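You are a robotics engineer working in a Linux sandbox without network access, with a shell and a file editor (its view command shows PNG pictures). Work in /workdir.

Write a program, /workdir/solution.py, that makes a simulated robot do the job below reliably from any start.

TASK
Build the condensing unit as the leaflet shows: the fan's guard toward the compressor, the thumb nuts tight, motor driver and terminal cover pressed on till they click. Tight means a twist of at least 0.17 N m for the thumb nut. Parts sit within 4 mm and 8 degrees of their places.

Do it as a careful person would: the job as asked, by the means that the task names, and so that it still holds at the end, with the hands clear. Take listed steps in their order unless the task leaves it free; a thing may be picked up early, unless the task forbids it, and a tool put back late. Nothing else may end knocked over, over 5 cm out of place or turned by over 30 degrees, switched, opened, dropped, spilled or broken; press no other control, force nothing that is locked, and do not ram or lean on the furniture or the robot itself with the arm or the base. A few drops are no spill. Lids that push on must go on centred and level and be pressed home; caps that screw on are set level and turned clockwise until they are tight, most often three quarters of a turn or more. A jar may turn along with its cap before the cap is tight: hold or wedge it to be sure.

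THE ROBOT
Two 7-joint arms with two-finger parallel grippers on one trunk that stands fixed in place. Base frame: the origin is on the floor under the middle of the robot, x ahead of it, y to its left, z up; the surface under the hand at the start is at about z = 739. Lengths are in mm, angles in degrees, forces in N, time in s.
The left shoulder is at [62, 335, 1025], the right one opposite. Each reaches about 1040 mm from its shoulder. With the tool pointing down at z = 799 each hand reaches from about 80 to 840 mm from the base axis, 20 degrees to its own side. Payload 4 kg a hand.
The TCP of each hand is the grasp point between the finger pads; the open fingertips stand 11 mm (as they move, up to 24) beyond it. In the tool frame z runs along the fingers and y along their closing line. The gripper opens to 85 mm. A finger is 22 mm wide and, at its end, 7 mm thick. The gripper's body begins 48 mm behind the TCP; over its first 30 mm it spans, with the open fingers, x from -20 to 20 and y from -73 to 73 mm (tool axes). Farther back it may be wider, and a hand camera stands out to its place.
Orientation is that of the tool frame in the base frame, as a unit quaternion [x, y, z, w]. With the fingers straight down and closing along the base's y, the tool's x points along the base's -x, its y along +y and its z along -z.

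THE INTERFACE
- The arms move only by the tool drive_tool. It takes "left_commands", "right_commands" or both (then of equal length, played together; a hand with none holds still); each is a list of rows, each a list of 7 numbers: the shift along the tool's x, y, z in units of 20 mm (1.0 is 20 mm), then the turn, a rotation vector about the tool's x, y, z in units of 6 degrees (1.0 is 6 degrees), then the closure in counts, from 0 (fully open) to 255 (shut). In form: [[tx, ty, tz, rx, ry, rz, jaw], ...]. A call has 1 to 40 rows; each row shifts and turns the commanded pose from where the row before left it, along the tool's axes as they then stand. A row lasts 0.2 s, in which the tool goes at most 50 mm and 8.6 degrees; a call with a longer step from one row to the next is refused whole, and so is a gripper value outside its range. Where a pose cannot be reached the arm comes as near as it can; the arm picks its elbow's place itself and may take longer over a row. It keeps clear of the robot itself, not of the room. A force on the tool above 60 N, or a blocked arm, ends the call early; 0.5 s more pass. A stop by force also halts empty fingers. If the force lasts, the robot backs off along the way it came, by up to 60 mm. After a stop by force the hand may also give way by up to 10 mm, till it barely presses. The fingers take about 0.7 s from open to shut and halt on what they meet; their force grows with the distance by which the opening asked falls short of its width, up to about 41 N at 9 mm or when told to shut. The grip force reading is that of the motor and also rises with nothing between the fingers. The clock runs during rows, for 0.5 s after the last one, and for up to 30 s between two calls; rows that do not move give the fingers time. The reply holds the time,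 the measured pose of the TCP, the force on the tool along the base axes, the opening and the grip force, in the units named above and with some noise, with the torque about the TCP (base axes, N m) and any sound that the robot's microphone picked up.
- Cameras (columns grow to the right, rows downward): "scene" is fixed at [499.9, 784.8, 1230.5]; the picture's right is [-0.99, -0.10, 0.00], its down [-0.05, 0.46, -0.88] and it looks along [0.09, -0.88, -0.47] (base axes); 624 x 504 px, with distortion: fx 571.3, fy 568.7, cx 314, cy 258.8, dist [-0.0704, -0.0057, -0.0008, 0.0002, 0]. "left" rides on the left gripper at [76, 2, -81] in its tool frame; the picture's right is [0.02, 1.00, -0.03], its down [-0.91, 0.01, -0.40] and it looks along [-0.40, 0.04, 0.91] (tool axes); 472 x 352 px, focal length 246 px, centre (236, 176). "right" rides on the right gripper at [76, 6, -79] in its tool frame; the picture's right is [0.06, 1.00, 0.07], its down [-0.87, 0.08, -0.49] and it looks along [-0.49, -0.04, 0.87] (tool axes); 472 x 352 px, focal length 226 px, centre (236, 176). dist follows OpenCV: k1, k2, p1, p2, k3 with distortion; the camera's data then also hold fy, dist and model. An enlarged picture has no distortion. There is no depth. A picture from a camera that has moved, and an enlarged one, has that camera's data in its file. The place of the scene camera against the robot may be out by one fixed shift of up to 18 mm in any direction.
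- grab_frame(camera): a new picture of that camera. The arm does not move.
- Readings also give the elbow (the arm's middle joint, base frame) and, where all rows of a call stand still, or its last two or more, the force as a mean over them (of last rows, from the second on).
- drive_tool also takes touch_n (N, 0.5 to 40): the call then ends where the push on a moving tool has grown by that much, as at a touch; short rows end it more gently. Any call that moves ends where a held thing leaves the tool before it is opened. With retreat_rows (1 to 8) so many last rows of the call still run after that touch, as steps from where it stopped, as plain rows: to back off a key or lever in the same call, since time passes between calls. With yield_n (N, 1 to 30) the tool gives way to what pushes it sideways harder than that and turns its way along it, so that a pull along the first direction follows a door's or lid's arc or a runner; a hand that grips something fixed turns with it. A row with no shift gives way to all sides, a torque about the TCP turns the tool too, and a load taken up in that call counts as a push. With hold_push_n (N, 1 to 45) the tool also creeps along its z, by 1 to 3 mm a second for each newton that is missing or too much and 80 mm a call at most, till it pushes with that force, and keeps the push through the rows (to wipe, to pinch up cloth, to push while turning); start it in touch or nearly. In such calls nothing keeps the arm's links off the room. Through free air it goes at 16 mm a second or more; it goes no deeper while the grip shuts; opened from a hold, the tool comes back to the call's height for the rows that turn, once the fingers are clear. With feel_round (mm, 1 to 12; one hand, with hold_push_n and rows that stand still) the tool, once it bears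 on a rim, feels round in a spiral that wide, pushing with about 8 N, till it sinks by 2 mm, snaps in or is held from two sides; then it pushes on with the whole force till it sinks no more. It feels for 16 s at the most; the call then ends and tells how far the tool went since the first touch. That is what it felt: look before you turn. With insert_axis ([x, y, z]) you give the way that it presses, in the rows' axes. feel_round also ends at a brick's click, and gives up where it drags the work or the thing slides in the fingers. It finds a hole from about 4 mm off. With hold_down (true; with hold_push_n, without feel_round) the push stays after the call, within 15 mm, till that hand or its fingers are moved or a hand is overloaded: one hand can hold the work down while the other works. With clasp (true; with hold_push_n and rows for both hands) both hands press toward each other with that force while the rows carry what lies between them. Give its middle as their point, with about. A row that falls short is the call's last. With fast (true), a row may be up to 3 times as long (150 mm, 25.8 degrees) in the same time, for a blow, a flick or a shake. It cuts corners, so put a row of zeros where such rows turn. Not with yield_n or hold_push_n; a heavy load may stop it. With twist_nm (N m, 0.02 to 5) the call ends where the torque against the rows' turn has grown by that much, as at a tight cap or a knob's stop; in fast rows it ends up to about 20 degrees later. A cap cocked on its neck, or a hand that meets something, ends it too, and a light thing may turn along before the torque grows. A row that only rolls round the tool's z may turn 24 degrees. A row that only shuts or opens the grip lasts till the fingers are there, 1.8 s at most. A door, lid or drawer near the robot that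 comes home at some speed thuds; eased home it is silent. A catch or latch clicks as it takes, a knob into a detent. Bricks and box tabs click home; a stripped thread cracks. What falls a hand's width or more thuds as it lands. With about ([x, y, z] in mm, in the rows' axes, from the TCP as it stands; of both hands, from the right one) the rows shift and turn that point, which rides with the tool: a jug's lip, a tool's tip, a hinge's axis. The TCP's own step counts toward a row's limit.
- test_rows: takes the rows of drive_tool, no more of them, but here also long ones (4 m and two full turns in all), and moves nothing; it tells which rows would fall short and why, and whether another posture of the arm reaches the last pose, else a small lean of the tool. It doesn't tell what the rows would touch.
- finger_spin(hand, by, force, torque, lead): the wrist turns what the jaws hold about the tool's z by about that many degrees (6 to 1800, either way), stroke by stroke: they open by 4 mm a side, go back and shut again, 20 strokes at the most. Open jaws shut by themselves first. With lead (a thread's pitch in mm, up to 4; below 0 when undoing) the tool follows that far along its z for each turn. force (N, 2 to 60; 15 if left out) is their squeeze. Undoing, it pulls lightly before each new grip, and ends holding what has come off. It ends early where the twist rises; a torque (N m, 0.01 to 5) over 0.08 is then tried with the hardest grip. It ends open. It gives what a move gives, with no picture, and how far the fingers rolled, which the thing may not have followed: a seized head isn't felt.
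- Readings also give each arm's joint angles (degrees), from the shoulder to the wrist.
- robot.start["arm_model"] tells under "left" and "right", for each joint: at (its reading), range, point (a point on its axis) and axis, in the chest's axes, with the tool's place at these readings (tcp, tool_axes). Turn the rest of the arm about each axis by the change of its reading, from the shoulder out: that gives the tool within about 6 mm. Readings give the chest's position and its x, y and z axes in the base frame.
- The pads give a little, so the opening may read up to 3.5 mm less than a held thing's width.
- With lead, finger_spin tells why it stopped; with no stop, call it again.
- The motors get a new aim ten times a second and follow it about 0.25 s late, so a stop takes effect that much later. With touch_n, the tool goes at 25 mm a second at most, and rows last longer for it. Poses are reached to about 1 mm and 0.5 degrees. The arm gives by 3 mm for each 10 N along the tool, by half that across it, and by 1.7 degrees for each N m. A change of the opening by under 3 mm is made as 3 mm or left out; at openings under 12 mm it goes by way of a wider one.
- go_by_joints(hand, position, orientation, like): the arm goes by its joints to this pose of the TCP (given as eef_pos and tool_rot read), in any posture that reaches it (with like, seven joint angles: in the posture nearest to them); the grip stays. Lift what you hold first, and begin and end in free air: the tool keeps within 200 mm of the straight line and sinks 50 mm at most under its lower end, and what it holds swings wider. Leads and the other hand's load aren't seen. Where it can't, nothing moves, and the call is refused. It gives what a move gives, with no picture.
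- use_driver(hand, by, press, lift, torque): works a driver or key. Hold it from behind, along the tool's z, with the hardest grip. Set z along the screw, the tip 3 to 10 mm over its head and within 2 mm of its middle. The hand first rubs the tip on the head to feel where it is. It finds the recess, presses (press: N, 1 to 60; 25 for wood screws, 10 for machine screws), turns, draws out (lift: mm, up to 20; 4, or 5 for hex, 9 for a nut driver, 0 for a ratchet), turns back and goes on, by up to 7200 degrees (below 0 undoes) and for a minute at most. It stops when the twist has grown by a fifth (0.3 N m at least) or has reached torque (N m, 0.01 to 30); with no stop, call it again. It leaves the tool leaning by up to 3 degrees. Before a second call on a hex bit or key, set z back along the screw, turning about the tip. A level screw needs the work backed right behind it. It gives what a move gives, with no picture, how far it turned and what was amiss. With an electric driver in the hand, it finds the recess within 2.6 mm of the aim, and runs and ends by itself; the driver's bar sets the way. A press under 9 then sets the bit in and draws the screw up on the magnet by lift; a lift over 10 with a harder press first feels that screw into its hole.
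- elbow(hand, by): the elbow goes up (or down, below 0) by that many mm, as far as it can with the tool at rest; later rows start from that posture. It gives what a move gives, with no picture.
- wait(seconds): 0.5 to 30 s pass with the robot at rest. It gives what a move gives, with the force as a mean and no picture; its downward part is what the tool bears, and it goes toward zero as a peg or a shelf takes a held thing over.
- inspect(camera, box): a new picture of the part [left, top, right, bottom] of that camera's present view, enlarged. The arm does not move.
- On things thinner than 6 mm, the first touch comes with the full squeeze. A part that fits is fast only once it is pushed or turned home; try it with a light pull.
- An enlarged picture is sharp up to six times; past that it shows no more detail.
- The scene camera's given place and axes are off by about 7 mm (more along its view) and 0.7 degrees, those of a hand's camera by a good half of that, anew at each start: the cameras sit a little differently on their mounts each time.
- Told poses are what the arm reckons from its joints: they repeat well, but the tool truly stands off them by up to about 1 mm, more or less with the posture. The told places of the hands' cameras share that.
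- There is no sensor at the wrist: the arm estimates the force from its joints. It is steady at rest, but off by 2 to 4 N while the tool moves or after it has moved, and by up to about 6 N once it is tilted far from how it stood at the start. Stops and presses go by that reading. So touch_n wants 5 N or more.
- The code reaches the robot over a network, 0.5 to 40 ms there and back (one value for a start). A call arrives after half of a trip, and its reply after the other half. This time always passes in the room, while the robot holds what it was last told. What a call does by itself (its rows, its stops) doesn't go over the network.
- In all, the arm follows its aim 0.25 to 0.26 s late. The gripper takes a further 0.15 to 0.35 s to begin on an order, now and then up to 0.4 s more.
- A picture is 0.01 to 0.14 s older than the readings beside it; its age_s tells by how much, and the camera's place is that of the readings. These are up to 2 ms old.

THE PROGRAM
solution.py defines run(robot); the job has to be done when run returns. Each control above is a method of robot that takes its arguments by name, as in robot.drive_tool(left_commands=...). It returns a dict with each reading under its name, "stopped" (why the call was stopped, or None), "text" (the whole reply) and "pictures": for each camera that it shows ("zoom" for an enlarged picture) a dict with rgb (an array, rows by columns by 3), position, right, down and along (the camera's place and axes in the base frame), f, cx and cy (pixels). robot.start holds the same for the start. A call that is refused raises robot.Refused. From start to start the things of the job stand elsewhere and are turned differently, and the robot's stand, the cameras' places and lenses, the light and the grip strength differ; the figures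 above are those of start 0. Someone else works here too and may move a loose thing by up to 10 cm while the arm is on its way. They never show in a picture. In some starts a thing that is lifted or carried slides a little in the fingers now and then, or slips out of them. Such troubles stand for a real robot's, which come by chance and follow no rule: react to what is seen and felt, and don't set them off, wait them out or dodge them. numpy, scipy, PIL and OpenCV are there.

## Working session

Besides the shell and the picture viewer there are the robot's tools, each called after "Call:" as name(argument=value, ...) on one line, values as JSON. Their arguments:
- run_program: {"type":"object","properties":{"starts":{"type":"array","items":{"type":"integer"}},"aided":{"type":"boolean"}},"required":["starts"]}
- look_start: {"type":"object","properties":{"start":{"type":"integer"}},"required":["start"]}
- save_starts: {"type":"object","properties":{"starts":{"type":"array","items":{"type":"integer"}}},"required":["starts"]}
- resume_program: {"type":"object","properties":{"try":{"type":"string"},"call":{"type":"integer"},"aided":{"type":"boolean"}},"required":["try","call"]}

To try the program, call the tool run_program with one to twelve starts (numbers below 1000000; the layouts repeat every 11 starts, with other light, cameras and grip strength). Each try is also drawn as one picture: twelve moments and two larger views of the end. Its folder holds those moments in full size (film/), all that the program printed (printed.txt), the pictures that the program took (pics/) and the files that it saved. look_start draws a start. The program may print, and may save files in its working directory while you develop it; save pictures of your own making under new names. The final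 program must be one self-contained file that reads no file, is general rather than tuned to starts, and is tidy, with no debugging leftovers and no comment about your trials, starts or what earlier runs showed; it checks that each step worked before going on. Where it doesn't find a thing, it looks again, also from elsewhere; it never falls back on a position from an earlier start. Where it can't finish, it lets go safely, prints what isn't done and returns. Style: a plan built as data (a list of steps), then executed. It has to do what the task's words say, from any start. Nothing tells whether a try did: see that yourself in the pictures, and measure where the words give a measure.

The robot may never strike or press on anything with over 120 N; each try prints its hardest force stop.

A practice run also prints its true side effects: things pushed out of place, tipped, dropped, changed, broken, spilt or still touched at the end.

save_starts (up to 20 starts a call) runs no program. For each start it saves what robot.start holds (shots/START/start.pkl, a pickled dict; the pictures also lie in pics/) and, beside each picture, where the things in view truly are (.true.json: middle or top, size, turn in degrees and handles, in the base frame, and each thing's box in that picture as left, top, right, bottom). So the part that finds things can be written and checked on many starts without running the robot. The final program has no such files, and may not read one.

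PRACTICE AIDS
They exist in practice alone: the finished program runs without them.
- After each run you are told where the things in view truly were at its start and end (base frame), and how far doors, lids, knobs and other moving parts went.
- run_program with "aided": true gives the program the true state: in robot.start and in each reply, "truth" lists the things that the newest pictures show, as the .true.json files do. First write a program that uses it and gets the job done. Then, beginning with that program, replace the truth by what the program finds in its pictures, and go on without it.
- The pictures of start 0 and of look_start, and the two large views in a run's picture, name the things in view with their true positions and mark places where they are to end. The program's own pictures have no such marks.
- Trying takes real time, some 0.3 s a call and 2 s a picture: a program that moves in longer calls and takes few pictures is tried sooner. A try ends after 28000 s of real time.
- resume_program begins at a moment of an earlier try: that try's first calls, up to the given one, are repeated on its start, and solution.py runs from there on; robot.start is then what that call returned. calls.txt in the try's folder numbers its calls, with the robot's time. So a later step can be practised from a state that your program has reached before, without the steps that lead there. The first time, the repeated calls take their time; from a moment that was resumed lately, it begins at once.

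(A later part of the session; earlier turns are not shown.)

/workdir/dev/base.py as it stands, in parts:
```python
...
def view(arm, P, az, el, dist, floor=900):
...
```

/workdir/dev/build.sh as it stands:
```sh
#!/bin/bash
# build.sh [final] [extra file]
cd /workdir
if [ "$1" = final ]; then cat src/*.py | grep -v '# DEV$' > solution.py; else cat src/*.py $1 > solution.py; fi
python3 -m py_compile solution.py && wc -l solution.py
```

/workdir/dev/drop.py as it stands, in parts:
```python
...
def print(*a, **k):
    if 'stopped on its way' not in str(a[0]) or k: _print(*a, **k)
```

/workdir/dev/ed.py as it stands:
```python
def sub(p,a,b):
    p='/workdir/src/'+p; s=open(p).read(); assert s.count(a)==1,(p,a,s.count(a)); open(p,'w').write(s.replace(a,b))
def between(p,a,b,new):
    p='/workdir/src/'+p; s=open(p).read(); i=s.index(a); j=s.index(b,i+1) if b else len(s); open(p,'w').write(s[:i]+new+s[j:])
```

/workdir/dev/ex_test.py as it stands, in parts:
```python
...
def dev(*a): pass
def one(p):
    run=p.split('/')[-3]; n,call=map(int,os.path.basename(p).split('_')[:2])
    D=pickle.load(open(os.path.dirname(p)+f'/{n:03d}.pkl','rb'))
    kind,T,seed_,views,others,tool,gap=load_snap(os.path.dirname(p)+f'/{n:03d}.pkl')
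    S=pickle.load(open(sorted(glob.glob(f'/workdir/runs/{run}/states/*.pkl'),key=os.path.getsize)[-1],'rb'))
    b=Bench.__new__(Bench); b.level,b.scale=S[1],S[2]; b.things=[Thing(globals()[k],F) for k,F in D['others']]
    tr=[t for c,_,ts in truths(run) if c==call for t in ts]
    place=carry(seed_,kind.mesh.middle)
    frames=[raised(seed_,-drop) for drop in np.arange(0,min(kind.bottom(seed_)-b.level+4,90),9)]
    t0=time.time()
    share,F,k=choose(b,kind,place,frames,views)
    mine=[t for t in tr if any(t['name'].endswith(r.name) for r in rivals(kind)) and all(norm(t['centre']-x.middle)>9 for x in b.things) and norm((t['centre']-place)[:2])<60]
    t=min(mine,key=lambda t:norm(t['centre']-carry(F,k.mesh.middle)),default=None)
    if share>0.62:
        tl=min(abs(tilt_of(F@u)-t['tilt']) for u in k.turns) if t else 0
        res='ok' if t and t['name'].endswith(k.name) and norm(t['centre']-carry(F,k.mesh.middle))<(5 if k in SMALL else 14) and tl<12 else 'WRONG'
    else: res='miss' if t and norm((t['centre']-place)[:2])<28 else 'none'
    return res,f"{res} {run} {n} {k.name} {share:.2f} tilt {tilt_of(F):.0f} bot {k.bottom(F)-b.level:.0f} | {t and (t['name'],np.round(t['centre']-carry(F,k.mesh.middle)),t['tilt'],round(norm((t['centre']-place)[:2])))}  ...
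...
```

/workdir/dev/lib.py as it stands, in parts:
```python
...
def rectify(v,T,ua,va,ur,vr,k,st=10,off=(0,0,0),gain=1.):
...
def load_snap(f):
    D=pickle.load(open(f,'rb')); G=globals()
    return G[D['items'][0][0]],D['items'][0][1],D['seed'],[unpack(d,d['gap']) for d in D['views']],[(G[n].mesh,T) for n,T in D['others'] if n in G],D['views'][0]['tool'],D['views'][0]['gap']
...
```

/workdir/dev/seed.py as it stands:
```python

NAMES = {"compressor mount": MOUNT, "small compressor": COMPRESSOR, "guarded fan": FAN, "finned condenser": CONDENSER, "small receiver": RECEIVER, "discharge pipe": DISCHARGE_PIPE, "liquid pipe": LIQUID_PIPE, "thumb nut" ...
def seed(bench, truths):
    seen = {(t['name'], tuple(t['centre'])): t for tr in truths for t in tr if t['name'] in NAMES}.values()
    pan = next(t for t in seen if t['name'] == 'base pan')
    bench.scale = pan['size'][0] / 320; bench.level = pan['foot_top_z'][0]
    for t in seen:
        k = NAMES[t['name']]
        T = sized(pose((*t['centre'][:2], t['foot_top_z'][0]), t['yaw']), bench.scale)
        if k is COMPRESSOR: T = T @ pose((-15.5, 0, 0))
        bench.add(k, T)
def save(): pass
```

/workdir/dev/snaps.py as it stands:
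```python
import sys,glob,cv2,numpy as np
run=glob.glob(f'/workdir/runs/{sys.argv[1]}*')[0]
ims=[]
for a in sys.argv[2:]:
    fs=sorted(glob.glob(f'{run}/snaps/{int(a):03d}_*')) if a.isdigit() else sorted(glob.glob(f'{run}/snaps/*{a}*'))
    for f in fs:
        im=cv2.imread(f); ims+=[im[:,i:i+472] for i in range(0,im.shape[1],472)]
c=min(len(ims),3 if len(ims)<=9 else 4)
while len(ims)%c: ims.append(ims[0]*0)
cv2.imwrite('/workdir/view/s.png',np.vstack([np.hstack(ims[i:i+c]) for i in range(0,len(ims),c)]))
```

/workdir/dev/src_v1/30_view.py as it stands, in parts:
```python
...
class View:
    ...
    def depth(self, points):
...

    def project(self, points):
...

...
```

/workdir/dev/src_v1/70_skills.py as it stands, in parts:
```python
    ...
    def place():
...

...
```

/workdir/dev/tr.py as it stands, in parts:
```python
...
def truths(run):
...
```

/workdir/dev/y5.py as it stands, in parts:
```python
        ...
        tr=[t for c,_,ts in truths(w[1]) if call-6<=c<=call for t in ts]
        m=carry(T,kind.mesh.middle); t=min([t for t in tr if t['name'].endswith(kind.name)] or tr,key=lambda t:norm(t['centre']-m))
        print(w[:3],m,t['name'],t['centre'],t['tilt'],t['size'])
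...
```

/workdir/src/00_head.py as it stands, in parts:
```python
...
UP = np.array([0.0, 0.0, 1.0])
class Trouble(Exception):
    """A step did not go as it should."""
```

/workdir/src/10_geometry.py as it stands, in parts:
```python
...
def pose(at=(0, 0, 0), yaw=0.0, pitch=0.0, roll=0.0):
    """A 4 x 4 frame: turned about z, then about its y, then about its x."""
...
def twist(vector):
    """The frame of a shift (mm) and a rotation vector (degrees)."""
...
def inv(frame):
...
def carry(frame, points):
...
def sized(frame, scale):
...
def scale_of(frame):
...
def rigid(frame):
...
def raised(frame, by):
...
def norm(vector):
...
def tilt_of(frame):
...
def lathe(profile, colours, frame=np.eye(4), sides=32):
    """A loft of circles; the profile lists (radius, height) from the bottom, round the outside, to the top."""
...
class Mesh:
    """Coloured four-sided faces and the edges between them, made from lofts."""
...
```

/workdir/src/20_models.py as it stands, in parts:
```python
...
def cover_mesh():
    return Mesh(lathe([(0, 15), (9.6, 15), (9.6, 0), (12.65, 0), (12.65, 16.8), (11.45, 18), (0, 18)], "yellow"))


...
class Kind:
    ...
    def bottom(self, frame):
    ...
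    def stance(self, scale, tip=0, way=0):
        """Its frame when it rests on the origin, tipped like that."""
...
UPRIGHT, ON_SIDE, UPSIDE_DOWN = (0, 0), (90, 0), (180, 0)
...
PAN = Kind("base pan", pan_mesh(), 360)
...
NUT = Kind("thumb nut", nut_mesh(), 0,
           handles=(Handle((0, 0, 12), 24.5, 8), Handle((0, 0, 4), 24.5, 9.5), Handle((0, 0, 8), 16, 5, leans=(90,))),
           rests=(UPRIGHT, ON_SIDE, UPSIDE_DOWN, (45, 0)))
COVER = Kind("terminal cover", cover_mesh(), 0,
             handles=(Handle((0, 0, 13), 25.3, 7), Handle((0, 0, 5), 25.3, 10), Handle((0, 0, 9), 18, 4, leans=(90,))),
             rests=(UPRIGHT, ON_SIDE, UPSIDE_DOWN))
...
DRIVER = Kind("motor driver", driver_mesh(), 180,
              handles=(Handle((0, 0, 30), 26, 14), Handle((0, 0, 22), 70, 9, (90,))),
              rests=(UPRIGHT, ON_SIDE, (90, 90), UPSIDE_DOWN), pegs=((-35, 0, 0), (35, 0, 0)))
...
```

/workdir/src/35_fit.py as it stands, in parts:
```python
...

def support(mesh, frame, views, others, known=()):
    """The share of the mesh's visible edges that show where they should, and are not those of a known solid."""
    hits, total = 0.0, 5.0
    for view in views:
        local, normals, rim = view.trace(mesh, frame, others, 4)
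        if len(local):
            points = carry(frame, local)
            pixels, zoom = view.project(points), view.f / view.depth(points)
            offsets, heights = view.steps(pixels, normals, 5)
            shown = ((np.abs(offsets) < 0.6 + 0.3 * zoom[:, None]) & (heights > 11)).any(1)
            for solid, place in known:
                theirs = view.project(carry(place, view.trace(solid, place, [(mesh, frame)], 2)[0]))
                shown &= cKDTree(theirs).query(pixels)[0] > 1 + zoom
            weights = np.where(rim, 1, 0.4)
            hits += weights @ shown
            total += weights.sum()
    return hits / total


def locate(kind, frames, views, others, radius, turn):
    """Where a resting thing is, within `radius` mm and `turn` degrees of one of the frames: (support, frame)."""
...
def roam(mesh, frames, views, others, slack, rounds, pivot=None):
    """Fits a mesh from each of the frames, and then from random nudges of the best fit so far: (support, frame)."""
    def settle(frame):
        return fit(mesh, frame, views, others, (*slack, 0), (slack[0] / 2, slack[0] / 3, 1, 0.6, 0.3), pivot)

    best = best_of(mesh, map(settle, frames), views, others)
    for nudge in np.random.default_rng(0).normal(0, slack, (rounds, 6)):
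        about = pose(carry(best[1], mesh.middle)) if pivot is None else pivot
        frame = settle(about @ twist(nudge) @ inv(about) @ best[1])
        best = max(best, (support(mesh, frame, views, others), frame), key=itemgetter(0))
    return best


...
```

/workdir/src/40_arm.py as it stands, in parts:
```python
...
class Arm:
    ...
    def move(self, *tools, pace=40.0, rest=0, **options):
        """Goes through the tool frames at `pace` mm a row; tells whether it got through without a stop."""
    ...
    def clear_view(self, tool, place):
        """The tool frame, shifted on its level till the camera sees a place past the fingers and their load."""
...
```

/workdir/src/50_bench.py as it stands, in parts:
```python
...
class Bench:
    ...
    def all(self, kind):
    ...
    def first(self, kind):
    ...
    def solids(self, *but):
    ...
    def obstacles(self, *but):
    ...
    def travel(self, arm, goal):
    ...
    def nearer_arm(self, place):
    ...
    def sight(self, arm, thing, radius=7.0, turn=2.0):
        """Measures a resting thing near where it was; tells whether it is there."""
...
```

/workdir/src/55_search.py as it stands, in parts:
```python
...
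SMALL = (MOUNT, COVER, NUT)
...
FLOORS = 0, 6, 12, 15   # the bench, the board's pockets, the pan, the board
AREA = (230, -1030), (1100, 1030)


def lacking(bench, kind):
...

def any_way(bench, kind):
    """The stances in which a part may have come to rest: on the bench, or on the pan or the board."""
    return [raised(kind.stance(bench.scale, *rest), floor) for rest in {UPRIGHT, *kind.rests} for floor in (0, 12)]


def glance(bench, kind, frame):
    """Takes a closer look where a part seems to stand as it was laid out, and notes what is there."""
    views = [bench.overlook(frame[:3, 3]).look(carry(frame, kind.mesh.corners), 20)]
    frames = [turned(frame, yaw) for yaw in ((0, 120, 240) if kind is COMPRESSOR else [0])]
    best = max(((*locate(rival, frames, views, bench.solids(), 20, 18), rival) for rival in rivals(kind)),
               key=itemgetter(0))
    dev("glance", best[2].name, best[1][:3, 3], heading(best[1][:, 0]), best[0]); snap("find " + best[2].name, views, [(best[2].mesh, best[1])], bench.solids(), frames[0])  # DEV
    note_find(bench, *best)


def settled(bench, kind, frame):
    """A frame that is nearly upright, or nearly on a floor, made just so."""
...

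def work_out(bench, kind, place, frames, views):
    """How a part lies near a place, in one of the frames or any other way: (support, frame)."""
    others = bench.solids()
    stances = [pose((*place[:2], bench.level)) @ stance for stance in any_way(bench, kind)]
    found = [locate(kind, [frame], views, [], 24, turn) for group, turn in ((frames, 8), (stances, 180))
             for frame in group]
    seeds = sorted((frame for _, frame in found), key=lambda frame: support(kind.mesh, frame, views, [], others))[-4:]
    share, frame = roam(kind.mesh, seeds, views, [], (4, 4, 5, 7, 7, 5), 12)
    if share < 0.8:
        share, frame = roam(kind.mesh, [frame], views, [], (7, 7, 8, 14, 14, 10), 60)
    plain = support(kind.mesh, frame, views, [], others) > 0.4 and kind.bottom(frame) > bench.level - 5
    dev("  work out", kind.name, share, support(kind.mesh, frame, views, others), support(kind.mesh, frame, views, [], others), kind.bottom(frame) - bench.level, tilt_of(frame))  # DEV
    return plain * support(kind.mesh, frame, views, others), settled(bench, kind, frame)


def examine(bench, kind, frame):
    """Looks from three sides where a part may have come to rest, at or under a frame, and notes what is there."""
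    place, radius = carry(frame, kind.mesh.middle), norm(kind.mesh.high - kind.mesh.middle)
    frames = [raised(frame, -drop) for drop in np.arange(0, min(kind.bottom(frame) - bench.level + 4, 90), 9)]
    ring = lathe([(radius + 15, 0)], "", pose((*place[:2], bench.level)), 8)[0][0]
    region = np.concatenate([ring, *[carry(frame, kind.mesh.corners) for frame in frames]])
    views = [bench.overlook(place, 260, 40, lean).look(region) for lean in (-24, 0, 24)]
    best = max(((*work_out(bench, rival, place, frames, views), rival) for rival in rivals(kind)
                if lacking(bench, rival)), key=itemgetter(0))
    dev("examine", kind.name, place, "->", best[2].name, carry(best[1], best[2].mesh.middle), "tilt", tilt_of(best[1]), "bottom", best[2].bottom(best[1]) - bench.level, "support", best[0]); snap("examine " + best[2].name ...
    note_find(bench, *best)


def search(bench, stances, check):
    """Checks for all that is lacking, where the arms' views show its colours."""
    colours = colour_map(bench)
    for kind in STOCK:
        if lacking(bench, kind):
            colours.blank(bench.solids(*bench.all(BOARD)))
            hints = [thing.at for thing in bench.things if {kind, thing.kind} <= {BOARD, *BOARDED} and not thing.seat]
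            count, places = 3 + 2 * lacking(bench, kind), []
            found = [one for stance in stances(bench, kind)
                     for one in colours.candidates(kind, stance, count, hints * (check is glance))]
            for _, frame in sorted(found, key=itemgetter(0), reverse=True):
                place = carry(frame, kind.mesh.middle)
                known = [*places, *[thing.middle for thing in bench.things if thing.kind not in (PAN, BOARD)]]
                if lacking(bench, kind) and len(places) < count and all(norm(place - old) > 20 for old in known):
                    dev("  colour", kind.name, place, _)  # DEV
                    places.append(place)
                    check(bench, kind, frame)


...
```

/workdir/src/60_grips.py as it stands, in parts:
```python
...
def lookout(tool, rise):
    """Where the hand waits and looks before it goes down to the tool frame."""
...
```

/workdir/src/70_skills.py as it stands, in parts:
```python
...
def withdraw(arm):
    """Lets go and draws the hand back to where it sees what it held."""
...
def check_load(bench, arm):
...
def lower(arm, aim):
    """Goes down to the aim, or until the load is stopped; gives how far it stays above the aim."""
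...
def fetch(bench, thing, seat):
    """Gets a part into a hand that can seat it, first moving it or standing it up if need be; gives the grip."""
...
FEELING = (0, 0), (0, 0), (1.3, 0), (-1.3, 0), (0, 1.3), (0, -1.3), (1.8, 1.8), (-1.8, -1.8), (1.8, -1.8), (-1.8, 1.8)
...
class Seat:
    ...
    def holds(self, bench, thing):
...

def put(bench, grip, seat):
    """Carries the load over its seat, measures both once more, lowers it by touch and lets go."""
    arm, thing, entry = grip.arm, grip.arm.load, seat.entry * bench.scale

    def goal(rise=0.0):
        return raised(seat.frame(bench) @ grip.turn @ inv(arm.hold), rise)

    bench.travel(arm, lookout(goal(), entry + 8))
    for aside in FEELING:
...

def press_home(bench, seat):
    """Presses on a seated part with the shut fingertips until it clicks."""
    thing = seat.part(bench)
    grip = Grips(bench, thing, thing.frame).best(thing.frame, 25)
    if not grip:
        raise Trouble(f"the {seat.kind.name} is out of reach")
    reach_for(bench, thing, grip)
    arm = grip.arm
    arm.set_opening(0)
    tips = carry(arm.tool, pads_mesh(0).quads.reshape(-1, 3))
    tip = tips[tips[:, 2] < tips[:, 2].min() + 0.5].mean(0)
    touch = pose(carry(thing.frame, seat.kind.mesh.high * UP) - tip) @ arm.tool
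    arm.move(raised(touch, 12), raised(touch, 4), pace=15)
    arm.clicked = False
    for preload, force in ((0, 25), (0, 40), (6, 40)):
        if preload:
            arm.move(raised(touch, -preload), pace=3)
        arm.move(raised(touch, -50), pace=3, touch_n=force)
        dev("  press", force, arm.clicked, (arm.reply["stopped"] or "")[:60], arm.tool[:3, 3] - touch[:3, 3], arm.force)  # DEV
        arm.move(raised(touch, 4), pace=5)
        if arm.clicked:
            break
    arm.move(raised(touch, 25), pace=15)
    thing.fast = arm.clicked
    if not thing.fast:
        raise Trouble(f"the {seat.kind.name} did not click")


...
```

View /workdir/view/s.png

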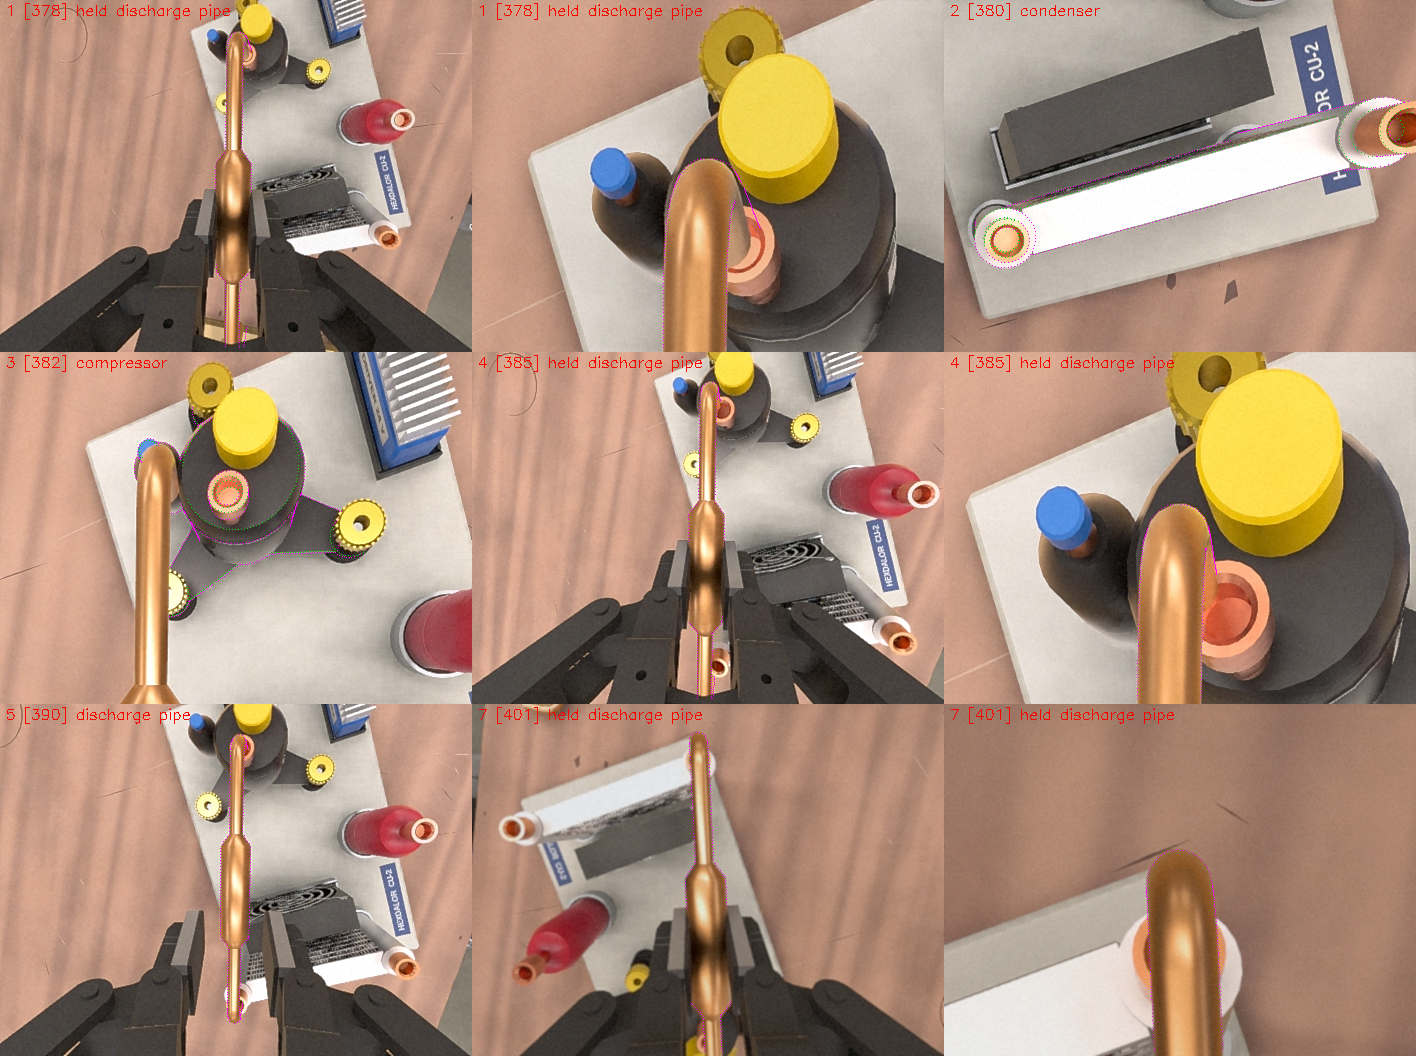

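```bash
cd /workdir && sed -i "s/ or tr,key=lambda t:norm(t\['centre'\]-m))/ or [dict(name='-',centre=m,tilt=0,size=0)],key=lambda t:norm(t['centre']-m))/" dev/y5.py && python3 dev/y5.py
```

```text
['WRONG', '023_start0', '117'] [ 627.54 -346.47  747.87] - [ 627.54 -346.47  747.87] 0 0
['miss', '023_start0', '196'] [ 712.88 -198.56  854.66] terminal cover [713.0, -199.0, 854.0] 90 [24.0, 24.0, 17.0]
['WRONG', '023_start0', '203'] [745.96 192.72 754.26] terminal cover [713.0, -199.0, 854.0] 90 [24.0, 24.0, 17.0]
['WRONG', '023_start0', '210'] [1076.52 1017.37  782.29] terminal cover [713.0, -199.0, 854.0] 90 [24.0, 24.0, 17.0]
['WRONG', '023_start1', '106'] [635.62  10.21 743.86] - [635.62  10.21 743.86] 0 0
['WRONG', '023_start1', '127'] [680.47 -33.92 743.84] - [680.47 -33.92 743.84] 0 0
['WRONG', '023_start2', '116'] [578.82 -48.92 757.06] thumb nut [581.0, -49.0, 759.0] 156 [23.0, 23.0, 16.0]
['miss', '023_start3', '250'] [655.87 321.65 756.31] discharge pipe [659.0, 322.0, 757.0] 92 [174.0, 15.0, 39.0]
['WRONG', '023_start7', '98'] [720.1  440.44 763.26] - [720.1  440.44 763.26] 0 0
['WRONG', '023_start7', '110'] [1034.07 -259.65  765.58] - [1034.07 -259.65  765.58] 0 0
['WRONG', '023_start7', '111'] [628.77 -35.95 767.56] - [628.77 -35.95 767.56] 0 0
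['WRONG', '023_start7', '117'] [633.49 -79.01 755.24] - [633.49 -79.01 755.24] 0 0
['WRONG', '023_start7', '157'] [608.58 -10.09 773.19] - [608.58 -10.09 773.19] 0 0
['WRONG', '023_start7', '178'] [590.57 -57.2  755.78] - [590.57 -57.2  755.78] 0 0
```

View /workdir/view/s.png

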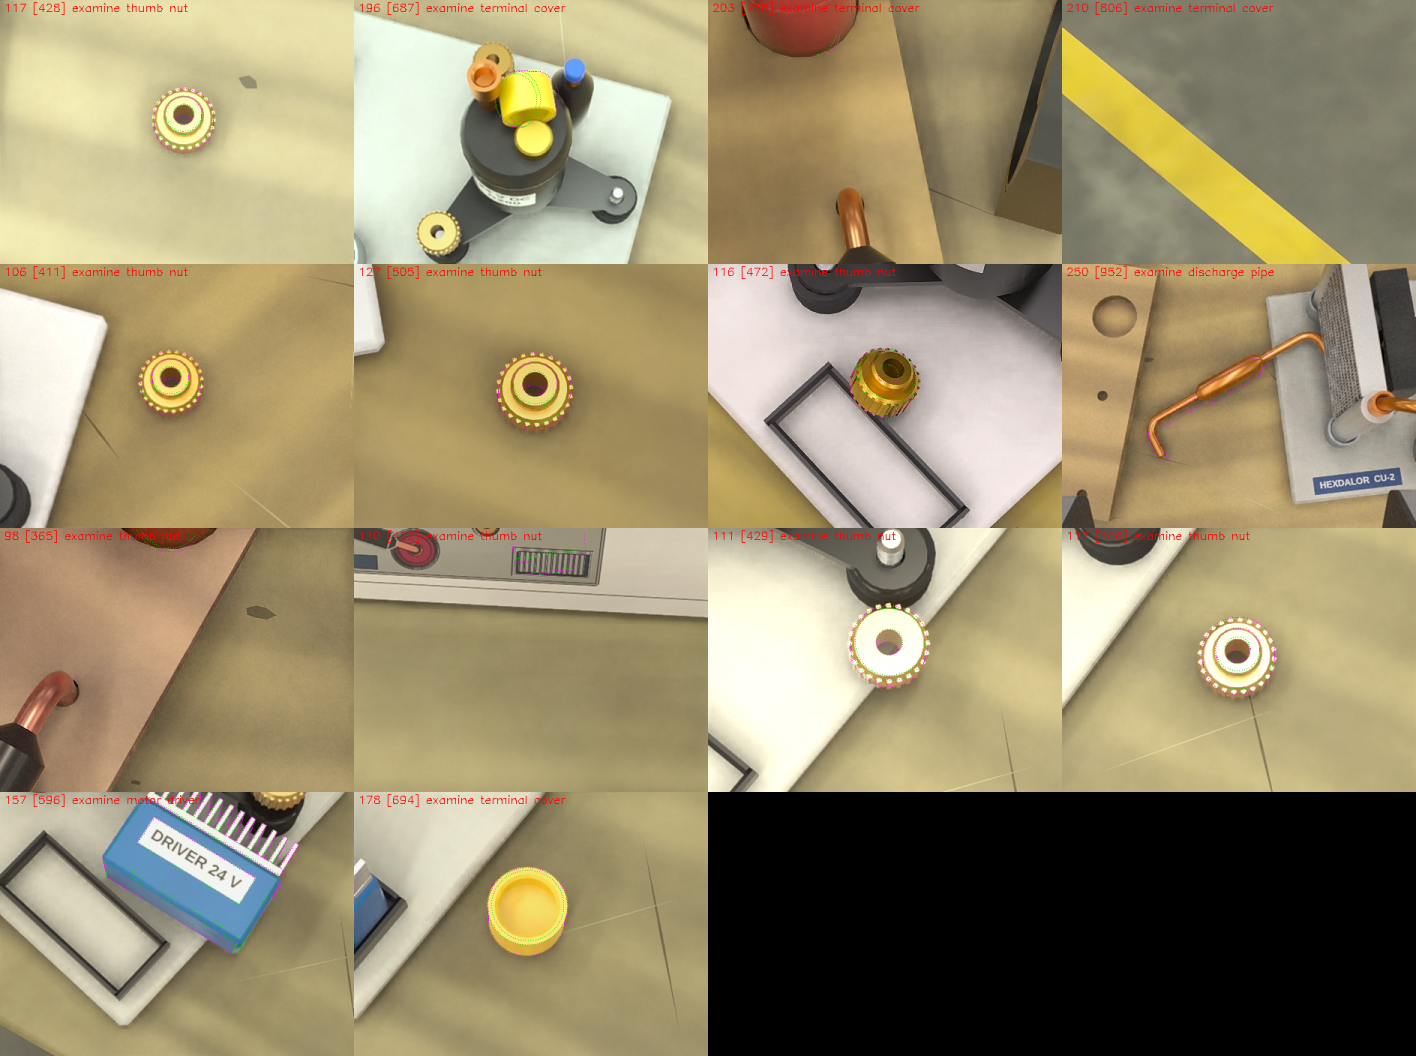

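```bash
cd /workdir && ls runs/023_start7/snaps/1{79,80,81}_*; cat > dev/y6.py <<'EOF'
exec(open('/workdir/dev/lib.py').read())
ims=[]
for n in (179,180):
    kind,T,seed_,views,others,tool,gap=load_snap(f'/workdir/runs/023_start7/snaps/{n}.pkl')
    ims+=[cv2.resize(views[0].rgb[:,:,::-1].astype(np.uint8),(536,400)),cv2.resize(rectify(views[0],T,0,1,(-16,16),(-16,16),12.5,2,(0,0,18),.5),(400,400))]
cv2.imwrite('/workdir/view/s.png',np.vstack([np.hstack(ims[:2]),np.hstack(ims[2:])]))
EOF
python3 dev/y6.py
```

```text
runs/023_start7/snaps/179_699_terminal_cover.png
runs/023_start7/snaps/180_704_held_terminal_cover.png
runs/023_start7/snaps/181_706_held_terminal_cover.png
```

View /workdir/view/s.png

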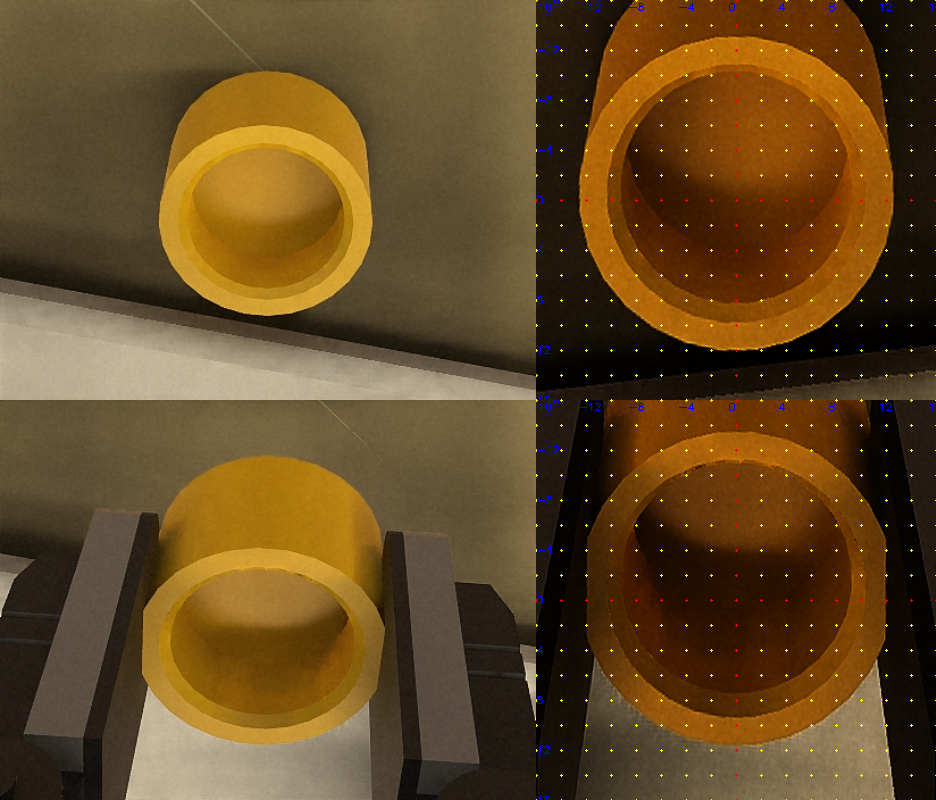

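```bash
cd /workdir && cat > /tmp/e2.py <<'EOF'
exec(open('/workdir/dev/ed.py').read())
sub('20_models.py','''    return Mesh(lathe([(0, 15), (9.6, 15), (9.6, 0), (12.65, 0), (12.65, 16.8), (11.45, 18), (0, 18)], "yellow"))''',
'''    return Mesh(lathe([(0, 10), (9.2, 10), (9.2, 1.3), (10.35, 0), (12.65, 0), (12.65, 16.8), (11.45, 18), (0, 18)],
                      "yellow"))''')
sub('35_fit.py','''def support(mesh, frame, views, others, known=()):
    """The share of the mesh's visible edges that show where they should, and are not those of a known solid."""''',
'''def tally(mesh, frame, views, others, known=()):
    """How much of the mesh's visible edges shows where it should, not counting known solids' edges; and of how much."""''')
sub('35_fit.py','''    return hits / total
''','''    return hits, total


def support(mesh, frame, views, others, known=()):
    """The share of the mesh's visible edges that the views bear out."""
    return np.divide(*tally(mesh, frame, views, others, known))


def best_of(mesh, frames, views, others):
    """The frame that explains the most edges with the fewest missing: (support, frame)."""
    hits, totals = np.transpose([tally(mesh, frame, views, others) for frame in frames])
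    best = np.argmax(hits ** 2 / totals)
    return hits[best] / totals[best], frames[best]
''')
between('35_fit.py','    best = best_of(mesh, map(settle',None,'''    share, best = best_of(mesh, [settle(frame) for frame in frames], views, others)
    for nudge in np.random.default_rng(0).normal(0, slack, (rounds, 6)):
        about = pose(carry(best, mesh.middle)) if pivot is None else pivot
        share, best = best_of(mesh, [best, settle(about @ twist(nudge) @ inv(about) @ best)], views, others)
    return share, best
''')
between('55_search.py','def work_out(','def examine(','''def tumbled(mesh, frame):
    """Frames of a round part with the same middle, and with its axis pointing all round."""
    middle, centred = carry(frame, mesh.middle), sized(pose(), scale_of(frame)) @ pose(-mesh.middle)
    tips = np.degrees(np.arccos(np.linspace(1, -1, 40)))
    return [pose(middle, 137.5 * k, tip) @ centred for k, tip in enumerate(tips)]


def work_out(bench, kind, place, frames, views):
    """How a part lies near a place, in one of the frames or any other way: (support, frame)."""
    mesh, others = kind.mesh, bench.solids()
    stances = [pose((*place[:2], bench.level)) @ stance for stance in any_way(bench, kind)]
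    found = [locate(kind, [frame], views, [], 24, turn) for group, turn in ((frames, 8), (stances, 180))
             for frame in group]
    seeds = sorted((frame for _, frame in found), key=lambda frame: support(mesh, frame, views, [], others))[-4:]
    share, frame = roam(mesh, seeds, views, [], (4, 4, 5, 7, 7, 5), 12)
    if kind in SMALL:
        share, frame = roam(mesh, [frame, *tumbled(mesh, frame)], views, [], (3, 3, 3, 12, 12, 12), 6)
    if share < 0.8:
        share, frame = roam(mesh, [frame], views, [], (7, 7, 8, 14, 14, 10), 30 if kind in SMALL else 60)
    plain = (support(mesh, frame, views, [], others) > 0.4 and kind.bottom(frame) > bench.level - 5
             and all(view.holds(view.project(carry(frame, mesh.middle)), 15) for view in views))
    dev("  work out", kind.name, share, support(kind.mesh, frame, views, others), support(kind.mesh, frame, views, [], others), kind.bottom(frame) - bench.level, tilt_of(frame))  # DEV
    return plain * support(mesh, frame, views, others), settled(bench, kind, frame)


''')
sub('55_search.py','''                if lacking(bench, kind) and len(places) < count and all(norm(place - old) > 20 for old in known):
''','''                new = all(norm(place - old) > 20 for old in known)
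                near = norm((place - bench.nearer_arm(place).shoulder)[:2]) < REACH
                if lacking(bench, kind) and len(places) < count and new and near:
''')
sub('55_search.py','''AREA = (230, -1030), (1100, 1030)
''','''AREA = (230, -1030), (1100, 1030)
REACH = 950             # from a shoulder
''')
EOF
python3 /tmp/e2.py; sed -i "s/if c==call for t in ts\]/if call-6<=c<=call+12 for t in ts][::1]/" dev/ex_test.py
python3 - <<'EOF'
import glob,json,numpy as np
m=0
for f in glob.glob('/workdir/shots/*/pics/*.true.json'):
    D=json.load(open(f)); D=D if isinstance(D,list) else D.get('things',[])
    for t in D:
        c=t.get('centre') or t.get('middle')
        if c:
            d=min(np.hypot(c[0]-62,c[1]-s*335) for s in(1,-1))
            if d>m: m=d; print(f,t['name'],c,d)
EOF
export OMP_NUM_THREADS=1 OPENBLAS_NUM_THREADS=1; time python3 dev/ex_test.py 023_start0/snaps/{117,196,203,210}_* 023_start2/snaps/116_* 023_start3/snaps/250_* 023_start7/snaps/{098,110,111,178,196}_* "023_start[19]/snaps/*examine_term*"; cat dev/ex_last.txt
```

```text
/workdir/shots/3/pics/000_scene.true.json compressor mount [569.0, 12.0, 753.0] 601.1472365402673
/workdir/shots/3/pics/000_scene.true.json compressor mount [679.0, -150.0, 753.0] 644.1381839326093
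/workdir/shots/3/pics/000_scene.true.json small compressor [828.0, -114.0, 799.0] 797.2433756388322
/workdir/shots/3/pics/000_scene.true.json motor driver [903.0, -262.0, 769.0] 844.1623066685695
/workdir/shots/50003/pics/000_scene.true.json leaflet [974.0, -328.0, 860.0] 912.0268636394435
Counter({'none': 5, 'WRONG': 4, 'ok': 3, 'miss': 2})
WRONG 023_start0 117 thumb nut 0.86 tilt 179 bot 0 | ('thumb nut', array([ 4.,  4., -2.]), 180, 7) 9s
miss 023_start0 196 terminal cover 0.00 tilt 90 bot 0 | ('terminal cover', array([ 16., -13., 102.]), 90, 16) 7s
miss 023_start3 250 discharge pipe 0.59 tilt 94 bot 0 | ('discharge pipe', array([3., 0., 1.]), 92, 2) 9s
WRONG 023_start7 111 thumb nut 0.83 tilt 0 bot 13 | None 11s
WRONG 023_start7 178 terminal cover 0.87 tilt 180 bot 0 | None 6s
WRONG 023_start7 196 terminal cover 0.87 tilt 180 bot 0 | None 6s
WRONG 023_start0 117 thumb nut 0.86 tilt 179 bot 0 | ('thumb nut', array([ 4.,  4., -2.]), 180, 7) 9s
miss 023_start0 196 terminal cover 0.00 tilt 90 bot 0 | ('terminal cover', array([ 16., -13., 102.]), 90, 16) 7s
none 023_start0 203 terminal cover 0.00 tilt 94 bot 0 | None 7s
none 023_start0 210 terminal cover 0.00 tilt 59 bot 25 | None 7s
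ok 023_start1 162 terminal cover 0.95 tilt 0 bot 0 | ('terminal cover', array([-0.,  0., -1.]), 0, 33) 7s
ok 023_start2 116 thumb nut 0.86 tilt 155 bot 12 | ('thumb nut', array([0., 0., 0.]), 156, 1) 11s
miss 023_start3 250 discharge pipe 0.59 tilt 94 bot 0 | ('discharge pipe', array([3., 0., 1.]), 92, 2) 9s
none 023_start7 98 thumb nut 0.00 tilt 95 bot 0 | None 13s
none 023_start7 110 thumb nut 0.51 tilt 179 bot 6 | None 14s
WRONG 023_start7 111 thumb nut 0.83 tilt 0 bot 13 | None 11s
WRONG 023_start7 178 terminal cover 0.87 tilt 180 bot 0 | None 6s
WRONG 023_start7 196 terminal cover 0.87 tilt 180 bot 0 | None 6s
none 023_start9 141 terminal cover 0.00 tilt 88 bot 0 | None 8s
ok 023_start9 142 terminal cover 0.94 tilt 0 bot 0 | ('terminal cover', array([-1., -1., -1.]), 0, 2) 6s
real	1m3.755s
user	2m2.117s
sys	0m0.539s
```

```bash
cd /workdir && cat > /tmp/e3.py <<'EOF'
exec(open('/workdir/dev/ed.py').read())
between('55_search.py','def any_way(','def glance(','''def any_way(bench, kind, floors=(0, 12)):
    """The stances in which a part may have come to rest, at these heights over the bench."""
    rests = {UPRIGHT, *kind.rests}
    return [raised(kind.stance(bench.scale, *rest), floor) for rest in rests for floor in floors]


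def floors_near(bench, place):
    """The heights of the bench, the pan and the widest tops round a place."""
    points, tops = bench.obstacles() - (*place[:2], bench.level), {}
    for x, y, z in sorted(points[np.linalg.norm(points[:, :2], axis=1) < 30].tolist(), key=itemgetter(2)):
        tops[x // 8, y // 8] = 4 * round(z / 4)
    return [0, 12] + [top for top, _ in Counter(top for top in tops.values() if top > 16).most_common(3)]


''')
sub('55_search.py','''    stances = [pose((*place[:2], bench.level)) @ stance for stance in any_way(bench, kind)]
''','''    stances = pose((*place[:2], bench.level)) @ any_way(bench, kind, floors_near(bench, place))
''')
EOF
python3 /tmp/e3.py; export OMP_NUM_THREADS=1 OPENBLAS_NUM_THREADS=1; python3 dev/ex_test.py 023_start0/snaps/196_* 023_start7/snaps/111_*; cat dev/ex_last.txt; python3 dev/snaps.py 023_start3 250 251
```

```text
Counter({'ok': 1, 'WRONG': 1})
WRONG 023_start7 111 thumb nut 0.83 tilt 0 bot 13 | None 20s
ok 023_start0 196 terminal cover 0.86 tilt 90 bot 102 | ('terminal cover', array([-0., -0., -0.]), 90, 16) 12s
WRONG 023_start7 111 thumb nut 0.83 tilt 0 bot 13 | None 20s
```

View /workdir/view/s.png

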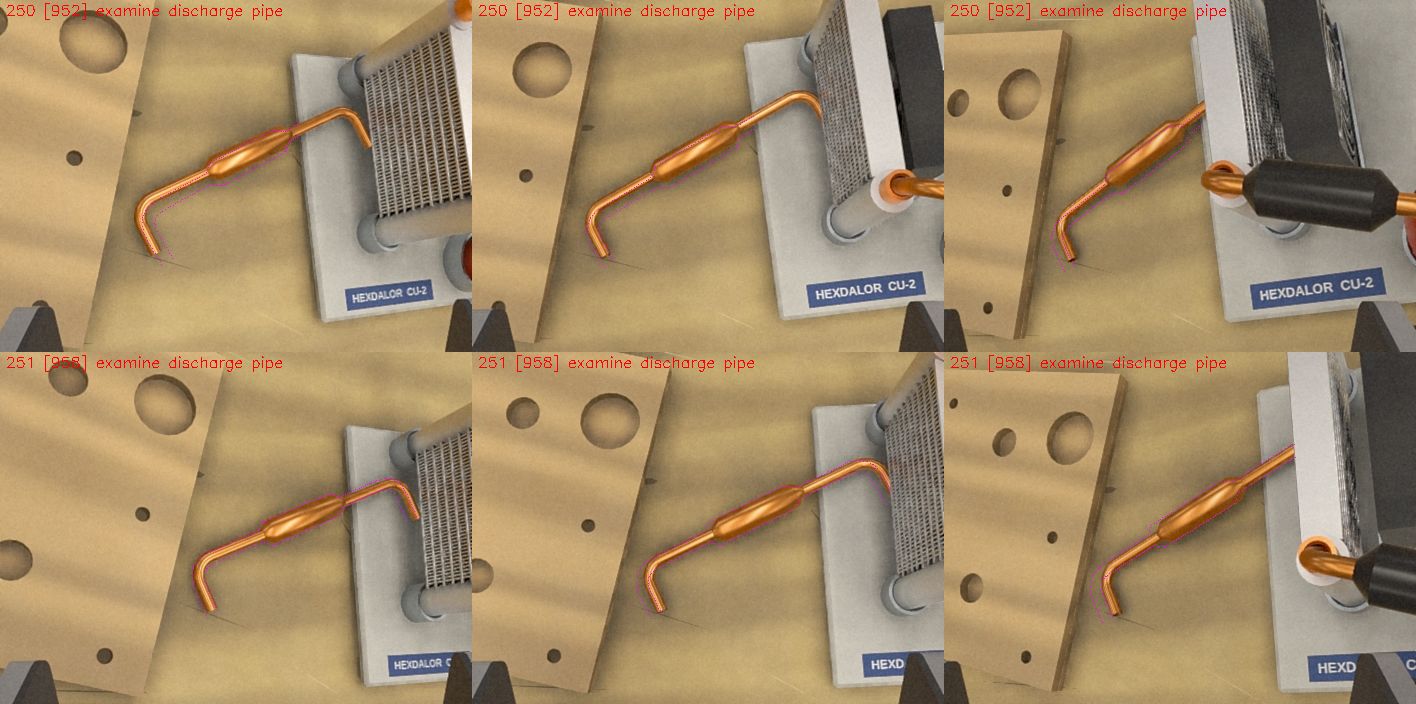

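```bash
cd /workdir && cat > /tmp/e4.py <<'EOF'
exec(open('/workdir/dev/ed.py').read())
between('55_search.py','''    if share < 0.8:
        share, frame = roam(mesh, [frame], views, [], (7,''','    plain = ','''    half = mesh.high - mesh.middle
    for shift in (7, 16, 7, 3):
        if share < 0.82 and shift < norm(half) / 2:
            turns = np.minimum(np.degrees(shift / np.sqrt(half @ half - half ** 2)), 2 * shift)
            pivot = rigid(frame @ pose(mesh.middle))
            share, frame = roam(mesh, [frame], views, [], (shift, shift, shift, *turns), 25, pivot)
''')
EOF
python3 /tmp/e4.py; export OMP_NUM_THREADS=1 OPENBLAS_NUM_THREADS=1; time python3 dev/ex_test.py "023*/snaps/*examine_*pipe*" >/dev/null; cut -c1-130 dev/ex_last.txt
```

```text
none 023_start1 202 liquid pipe 0.00 tilt 95 bot 0 | None 14s
ok 023_start1 203 liquid pipe 0.87 tilt 88 bot 0 | ('liquid pipe', array([-1., -1., -1.]), 90, 3) 7s
ok 023_start1 217 discharge pipe 0.84 tilt 92 bot 12 | ('discharge pipe', array([-1., -1.,  1.]), 90, 5) 10s
ok 023_start2 207 liquid pipe 0.90 tilt 135 bot 12 | ('liquid pipe', array([-0., -0., -1.]), 135, 23) 19s
ok 023_start2 220 discharge pipe 0.87 tilt 82 bot 15 | ('discharge pipe', array([-0., -1., -1.]), 80, 16) 9s
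ok 023_start2 249 discharge pipe 0.96 tilt 0 bot 0 | ('discharge pipe', array([ 0.,  0., -1.]), 0, 2) 7s
none 023_start3 211 liquid pipe 0.00 tilt 9 bot 0 | None 14s
ok 023_start3 212 liquid pipe 0.78 tilt 83 bot 0 | ('liquid pipe', array([-0., -1., -0.]), 90, 2) 12s
ok 023_start3 225 liquid pipe 0.96 tilt 0 bot 0 | ('liquid pipe', array([-0., -0., -1.]), 1, 1) 7s
ok 023_start3 235 liquid pipe 0.93 tilt 0 bot 0 | ('liquid pipe', array([ 0.,  0., -1.]), 0, 1) 7s
none 023_start3 249 discharge pipe 0.00 tilt 51 bot 0 | None 26s
miss 023_start3 250 discharge pipe 0.56 tilt 91 bot 0 | ('discharge pipe', array([1., 1., 1.]), 92, 2) 11s
WRONG 023_start3 251 discharge pipe 0.65 tilt 78 bot 0 | ('discharge pipe', array([ 2., -3., -0.]), 92, 38) 11s
none 023_start3 252 discharge pipe 0.00 tilt 43 bot 0 | None 11s
ok 023_start3 253 discharge pipe 0.71 tilt 84 bot 0 | ('discharge pipe', array([ 0., -1., -2.]), 92, 36) 11s
none 023_start3 263 discharge pipe 0.00 tilt 7 bot 0 | None 11s
ok 023_start3 264 discharge pipe 0.72 tilt 90 bot 0 | ('discharge pipe', array([-1., -0., -1.]), 90, 21) 11s
ok 023_start9 197 liquid pipe 0.88 tilt 0 bot 132 | ('liquid pipe', array([ 0.,  0., -1.]), 0, 3) 15s
none 023_start9 201 discharge pipe 0.00 tilt 162 bot 0 | None 14s
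ok 023_start9 202 discharge pipe 0.92 tilt 92 bot 0 | ('discharge pipe', array([-1., -1., -2.]), 90, 3) 8s
none 023_start9 210 discharge pipe 0.00 tilt 22 bot 0 | ('discharge pipe', array([ -7.,   6., -18.]), 92, 57) 15s
ok 023_start9 211 discharge pipe 0.93 tilt 92 bot 0 | ('discharge pipe', array([-1., -0., -1.]), 92, 4) 8s
ok 023_start9 222 discharge pipe 0.97 tilt 0 bot 0 | ('discharge pipe', array([-1., -1., -2.]), 0, 1) 7s
real	2m19.200s
user	4m24.645s
sys	0m0.522s
```

```bash
cd /workdir && cat > dev/y7.py <<'EOF'
exec(open('/workdir/dev/lib.py').read())
for run,n in [('3',250),('3',253),('3',264),('3',212),('3',225),('9',202),('9',211),('1',217)]:
    kind,T,seed_,views,others,tool,gap=load_snap(f'/workdir/runs/023_start{run}/snaps/{n}.pkl')
    out=[]
    for v in views:
        s,F=roam(kind.mesh,[T],[v],others,(3,3,.5,3,3,2),30)
        m=kind.mesh.middle; d=(v.project(carry(F,m))-v.project(carry(T,m)))*v.depth(carry(T,m))/v.f
        out.append(f'{s:.2f} {d}')
    print(run,n,*out)
EOF
python3 dev/y7.py; grep -E "calibration|gauge" runs/023_start3/dev.txt; sed -n '946,952p' runs/023_start3/log.txt | cut -c1-220
```

```text
3 250 0.54 [ 0.75 -1.39] 0.69 [-2.27 -2.97] 0.64 [0.46 0.33]
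3 253 0.68 [ 0.42 -0.01] 0.77 [-0.22  0.89] 0.72 [0.35 0.72]
3 264 0.73 [-0.69  0.64] 0.71 [0.09 0.3 ] 0.76 [ 0.29 -0.16]
3 212 0.95 [0.1  0.91] 0.95 [0.09 0.04] 0.96 [-0.64 -0.61]
3 225 0.95 [-0.02  0.31] 0.94 [-0.21 -0.17] 0.95 [-0.13 -0.14]
9 202 0.85 [-0.61  0.09] 0.93 [0.13 0.09] 0.96 [ 0.8  -0.02]
9 211 0.97 [-0.22  0.16] 0.95 [0.54 0.66] 0.95 [0.45 0.18]
1 217 0.85 [ 0.38 -0.02] 0.82 [ 0.04 -0.3 ] 0.85 [-0.5   0.15]
[16] calibration left 0.87 [ 3.   -0.69 -6.34  0.05  0.18 -0.37]
[29] calibration right 0.78 [-2.95  1.18 -3.82 -0.19 -0.02 -0.07]
[36] gauge left [ 0.13  0.03 -0.  ] [683.91 140.   745.93] 92.69
[42] gauge right [ 0.08 -0.08  0.  ] [684.2  140.36 746.48] 92.78
946 inspect {'camera': 'left', 'box': [0, 0, 472, 352]} 
947 drive_tool {'left_commands': 22} 2510.4 [558.1, 427.3, 983.5] [0.3, -1.0, -0.5] [0.13, 0.09, -0.07] 85.1 0.0 [-17.0, 19.8, 20.8, 114.8, -70.0, 49.5, 77.9] []
948 inspect {'camera': 'left', 'box': [119, 79, 331, 237]} 
949 drive_tool {'left_commands': 23} 2515.5 [555.0, 321.3, 1006.0] [0.4, 0.1, -1.8] [0.01, -0.15, -0.17] 85.1 0.1 [26.2, 7.7, 28.8, 120.8, -19.3, 15.3, 19.1] []
950 inspect {'camera': 'left', 'box': [128, 78, 339, 236]} 
951 drive_tool {'left_commands': 23} 2520.6 [554.4, 216.2, 983.7] [0.5, -0.8, 0.1] [0.08, 0.19, -0.06] 85.1 0.0 [80.2, 29.7, 64.5, 115.3, 18.4, 22.7, -32.0] []
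952 inspect {'camera': 'left', 'box': [137, 78, 348, 236]} 
```

```bash
cd /workdir && cat > /tmp/e5.py <<'EOF'
exec(open('/workdir/dev/ed.py').read())
between('70_skills.py','def put(','def press_home(','''def ease(arm, *tools):
    """A short move with a load."""
    if not (arm.move(*tools, pace=20, rest=2) and arm.grips):
        raise Trouble(f"the {arm.load.kind.name} has slipped or met something")


def put(bench, grip, seat):
    """Carries the load over its seat, measures both once more, lowers it by touch and lets go."""
    arm, thing, entry = grip.arm, grip.arm.load, seat.entry * bench.scale

    def goal(rise=0.0):
        return raised(seat.frame(bench) @ grip.turn @ inv(arm.hold), rise)

    bench.travel(arm, lookout(goal(), entry + 8))
    for aside in FEELING:
        check_load(bench, arm)
        for kind, point in dict(seat.points).items():
            host = bench.first(kind)
            if kind is not PAN:
                ease(arm, arm.clear_view(lookout(goal(), entry + 8), carry(host.frame, point) + entry * UP))
            if not bench.sight(arm, host):
                raise Trouble(f"the {kind.name} is not where it was")
        if thing.kind.slender:
            ease(arm, goal(entry + 12))
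            check_load(bench, arm)
        aim = pose((*aside, 0)) @ goal()
        ease(arm, raised(aim, entry + 8))
        if lower(arm, aim) < min(entry / 2, 3) and arm.grips:
            withdraw(arm)
            thing.frame = seat.frame(bench)
            return
        ease(arm, goal(entry + 8), lookout(goal(), entry + 8))
    raise Trouble(f"the {thing.kind.name} does not go into its seat")


def install(bench, seat):
    """Takes a loose part and sets it in the seat."""
    loose, place = [thing for thing in bench.all(seat.kind) if not thing.seat], seat.frame(bench)[:3, 3]
    if not loose:
        raise Trouble(f"no {seat.kind.name} was found")
    thing = min(loose, key=lambda thing: norm(thing.at - place))
    if not (seat.kind is NUT and seat.holds(bench, thing)):     # a nut that is on its stud may have caught the thread
        grip = fetch(bench, thing, seat)
        grip.arm.clicked = False
        put(bench, grip, seat)
        thing.fast = grip.arm.clicked and seat.kind in (DRIVER, COVER)
        if not (thing.fast or bench.sight(grip.arm, thing) and seat.holds(bench, thing)):
            raise Trouble(f"the {seat.kind.name} is not in its seat")
    thing.seat = seat


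''')
EOF
python3 /tmp/e5.py; dev/build.sh
```

```text
2076 solution.py
```

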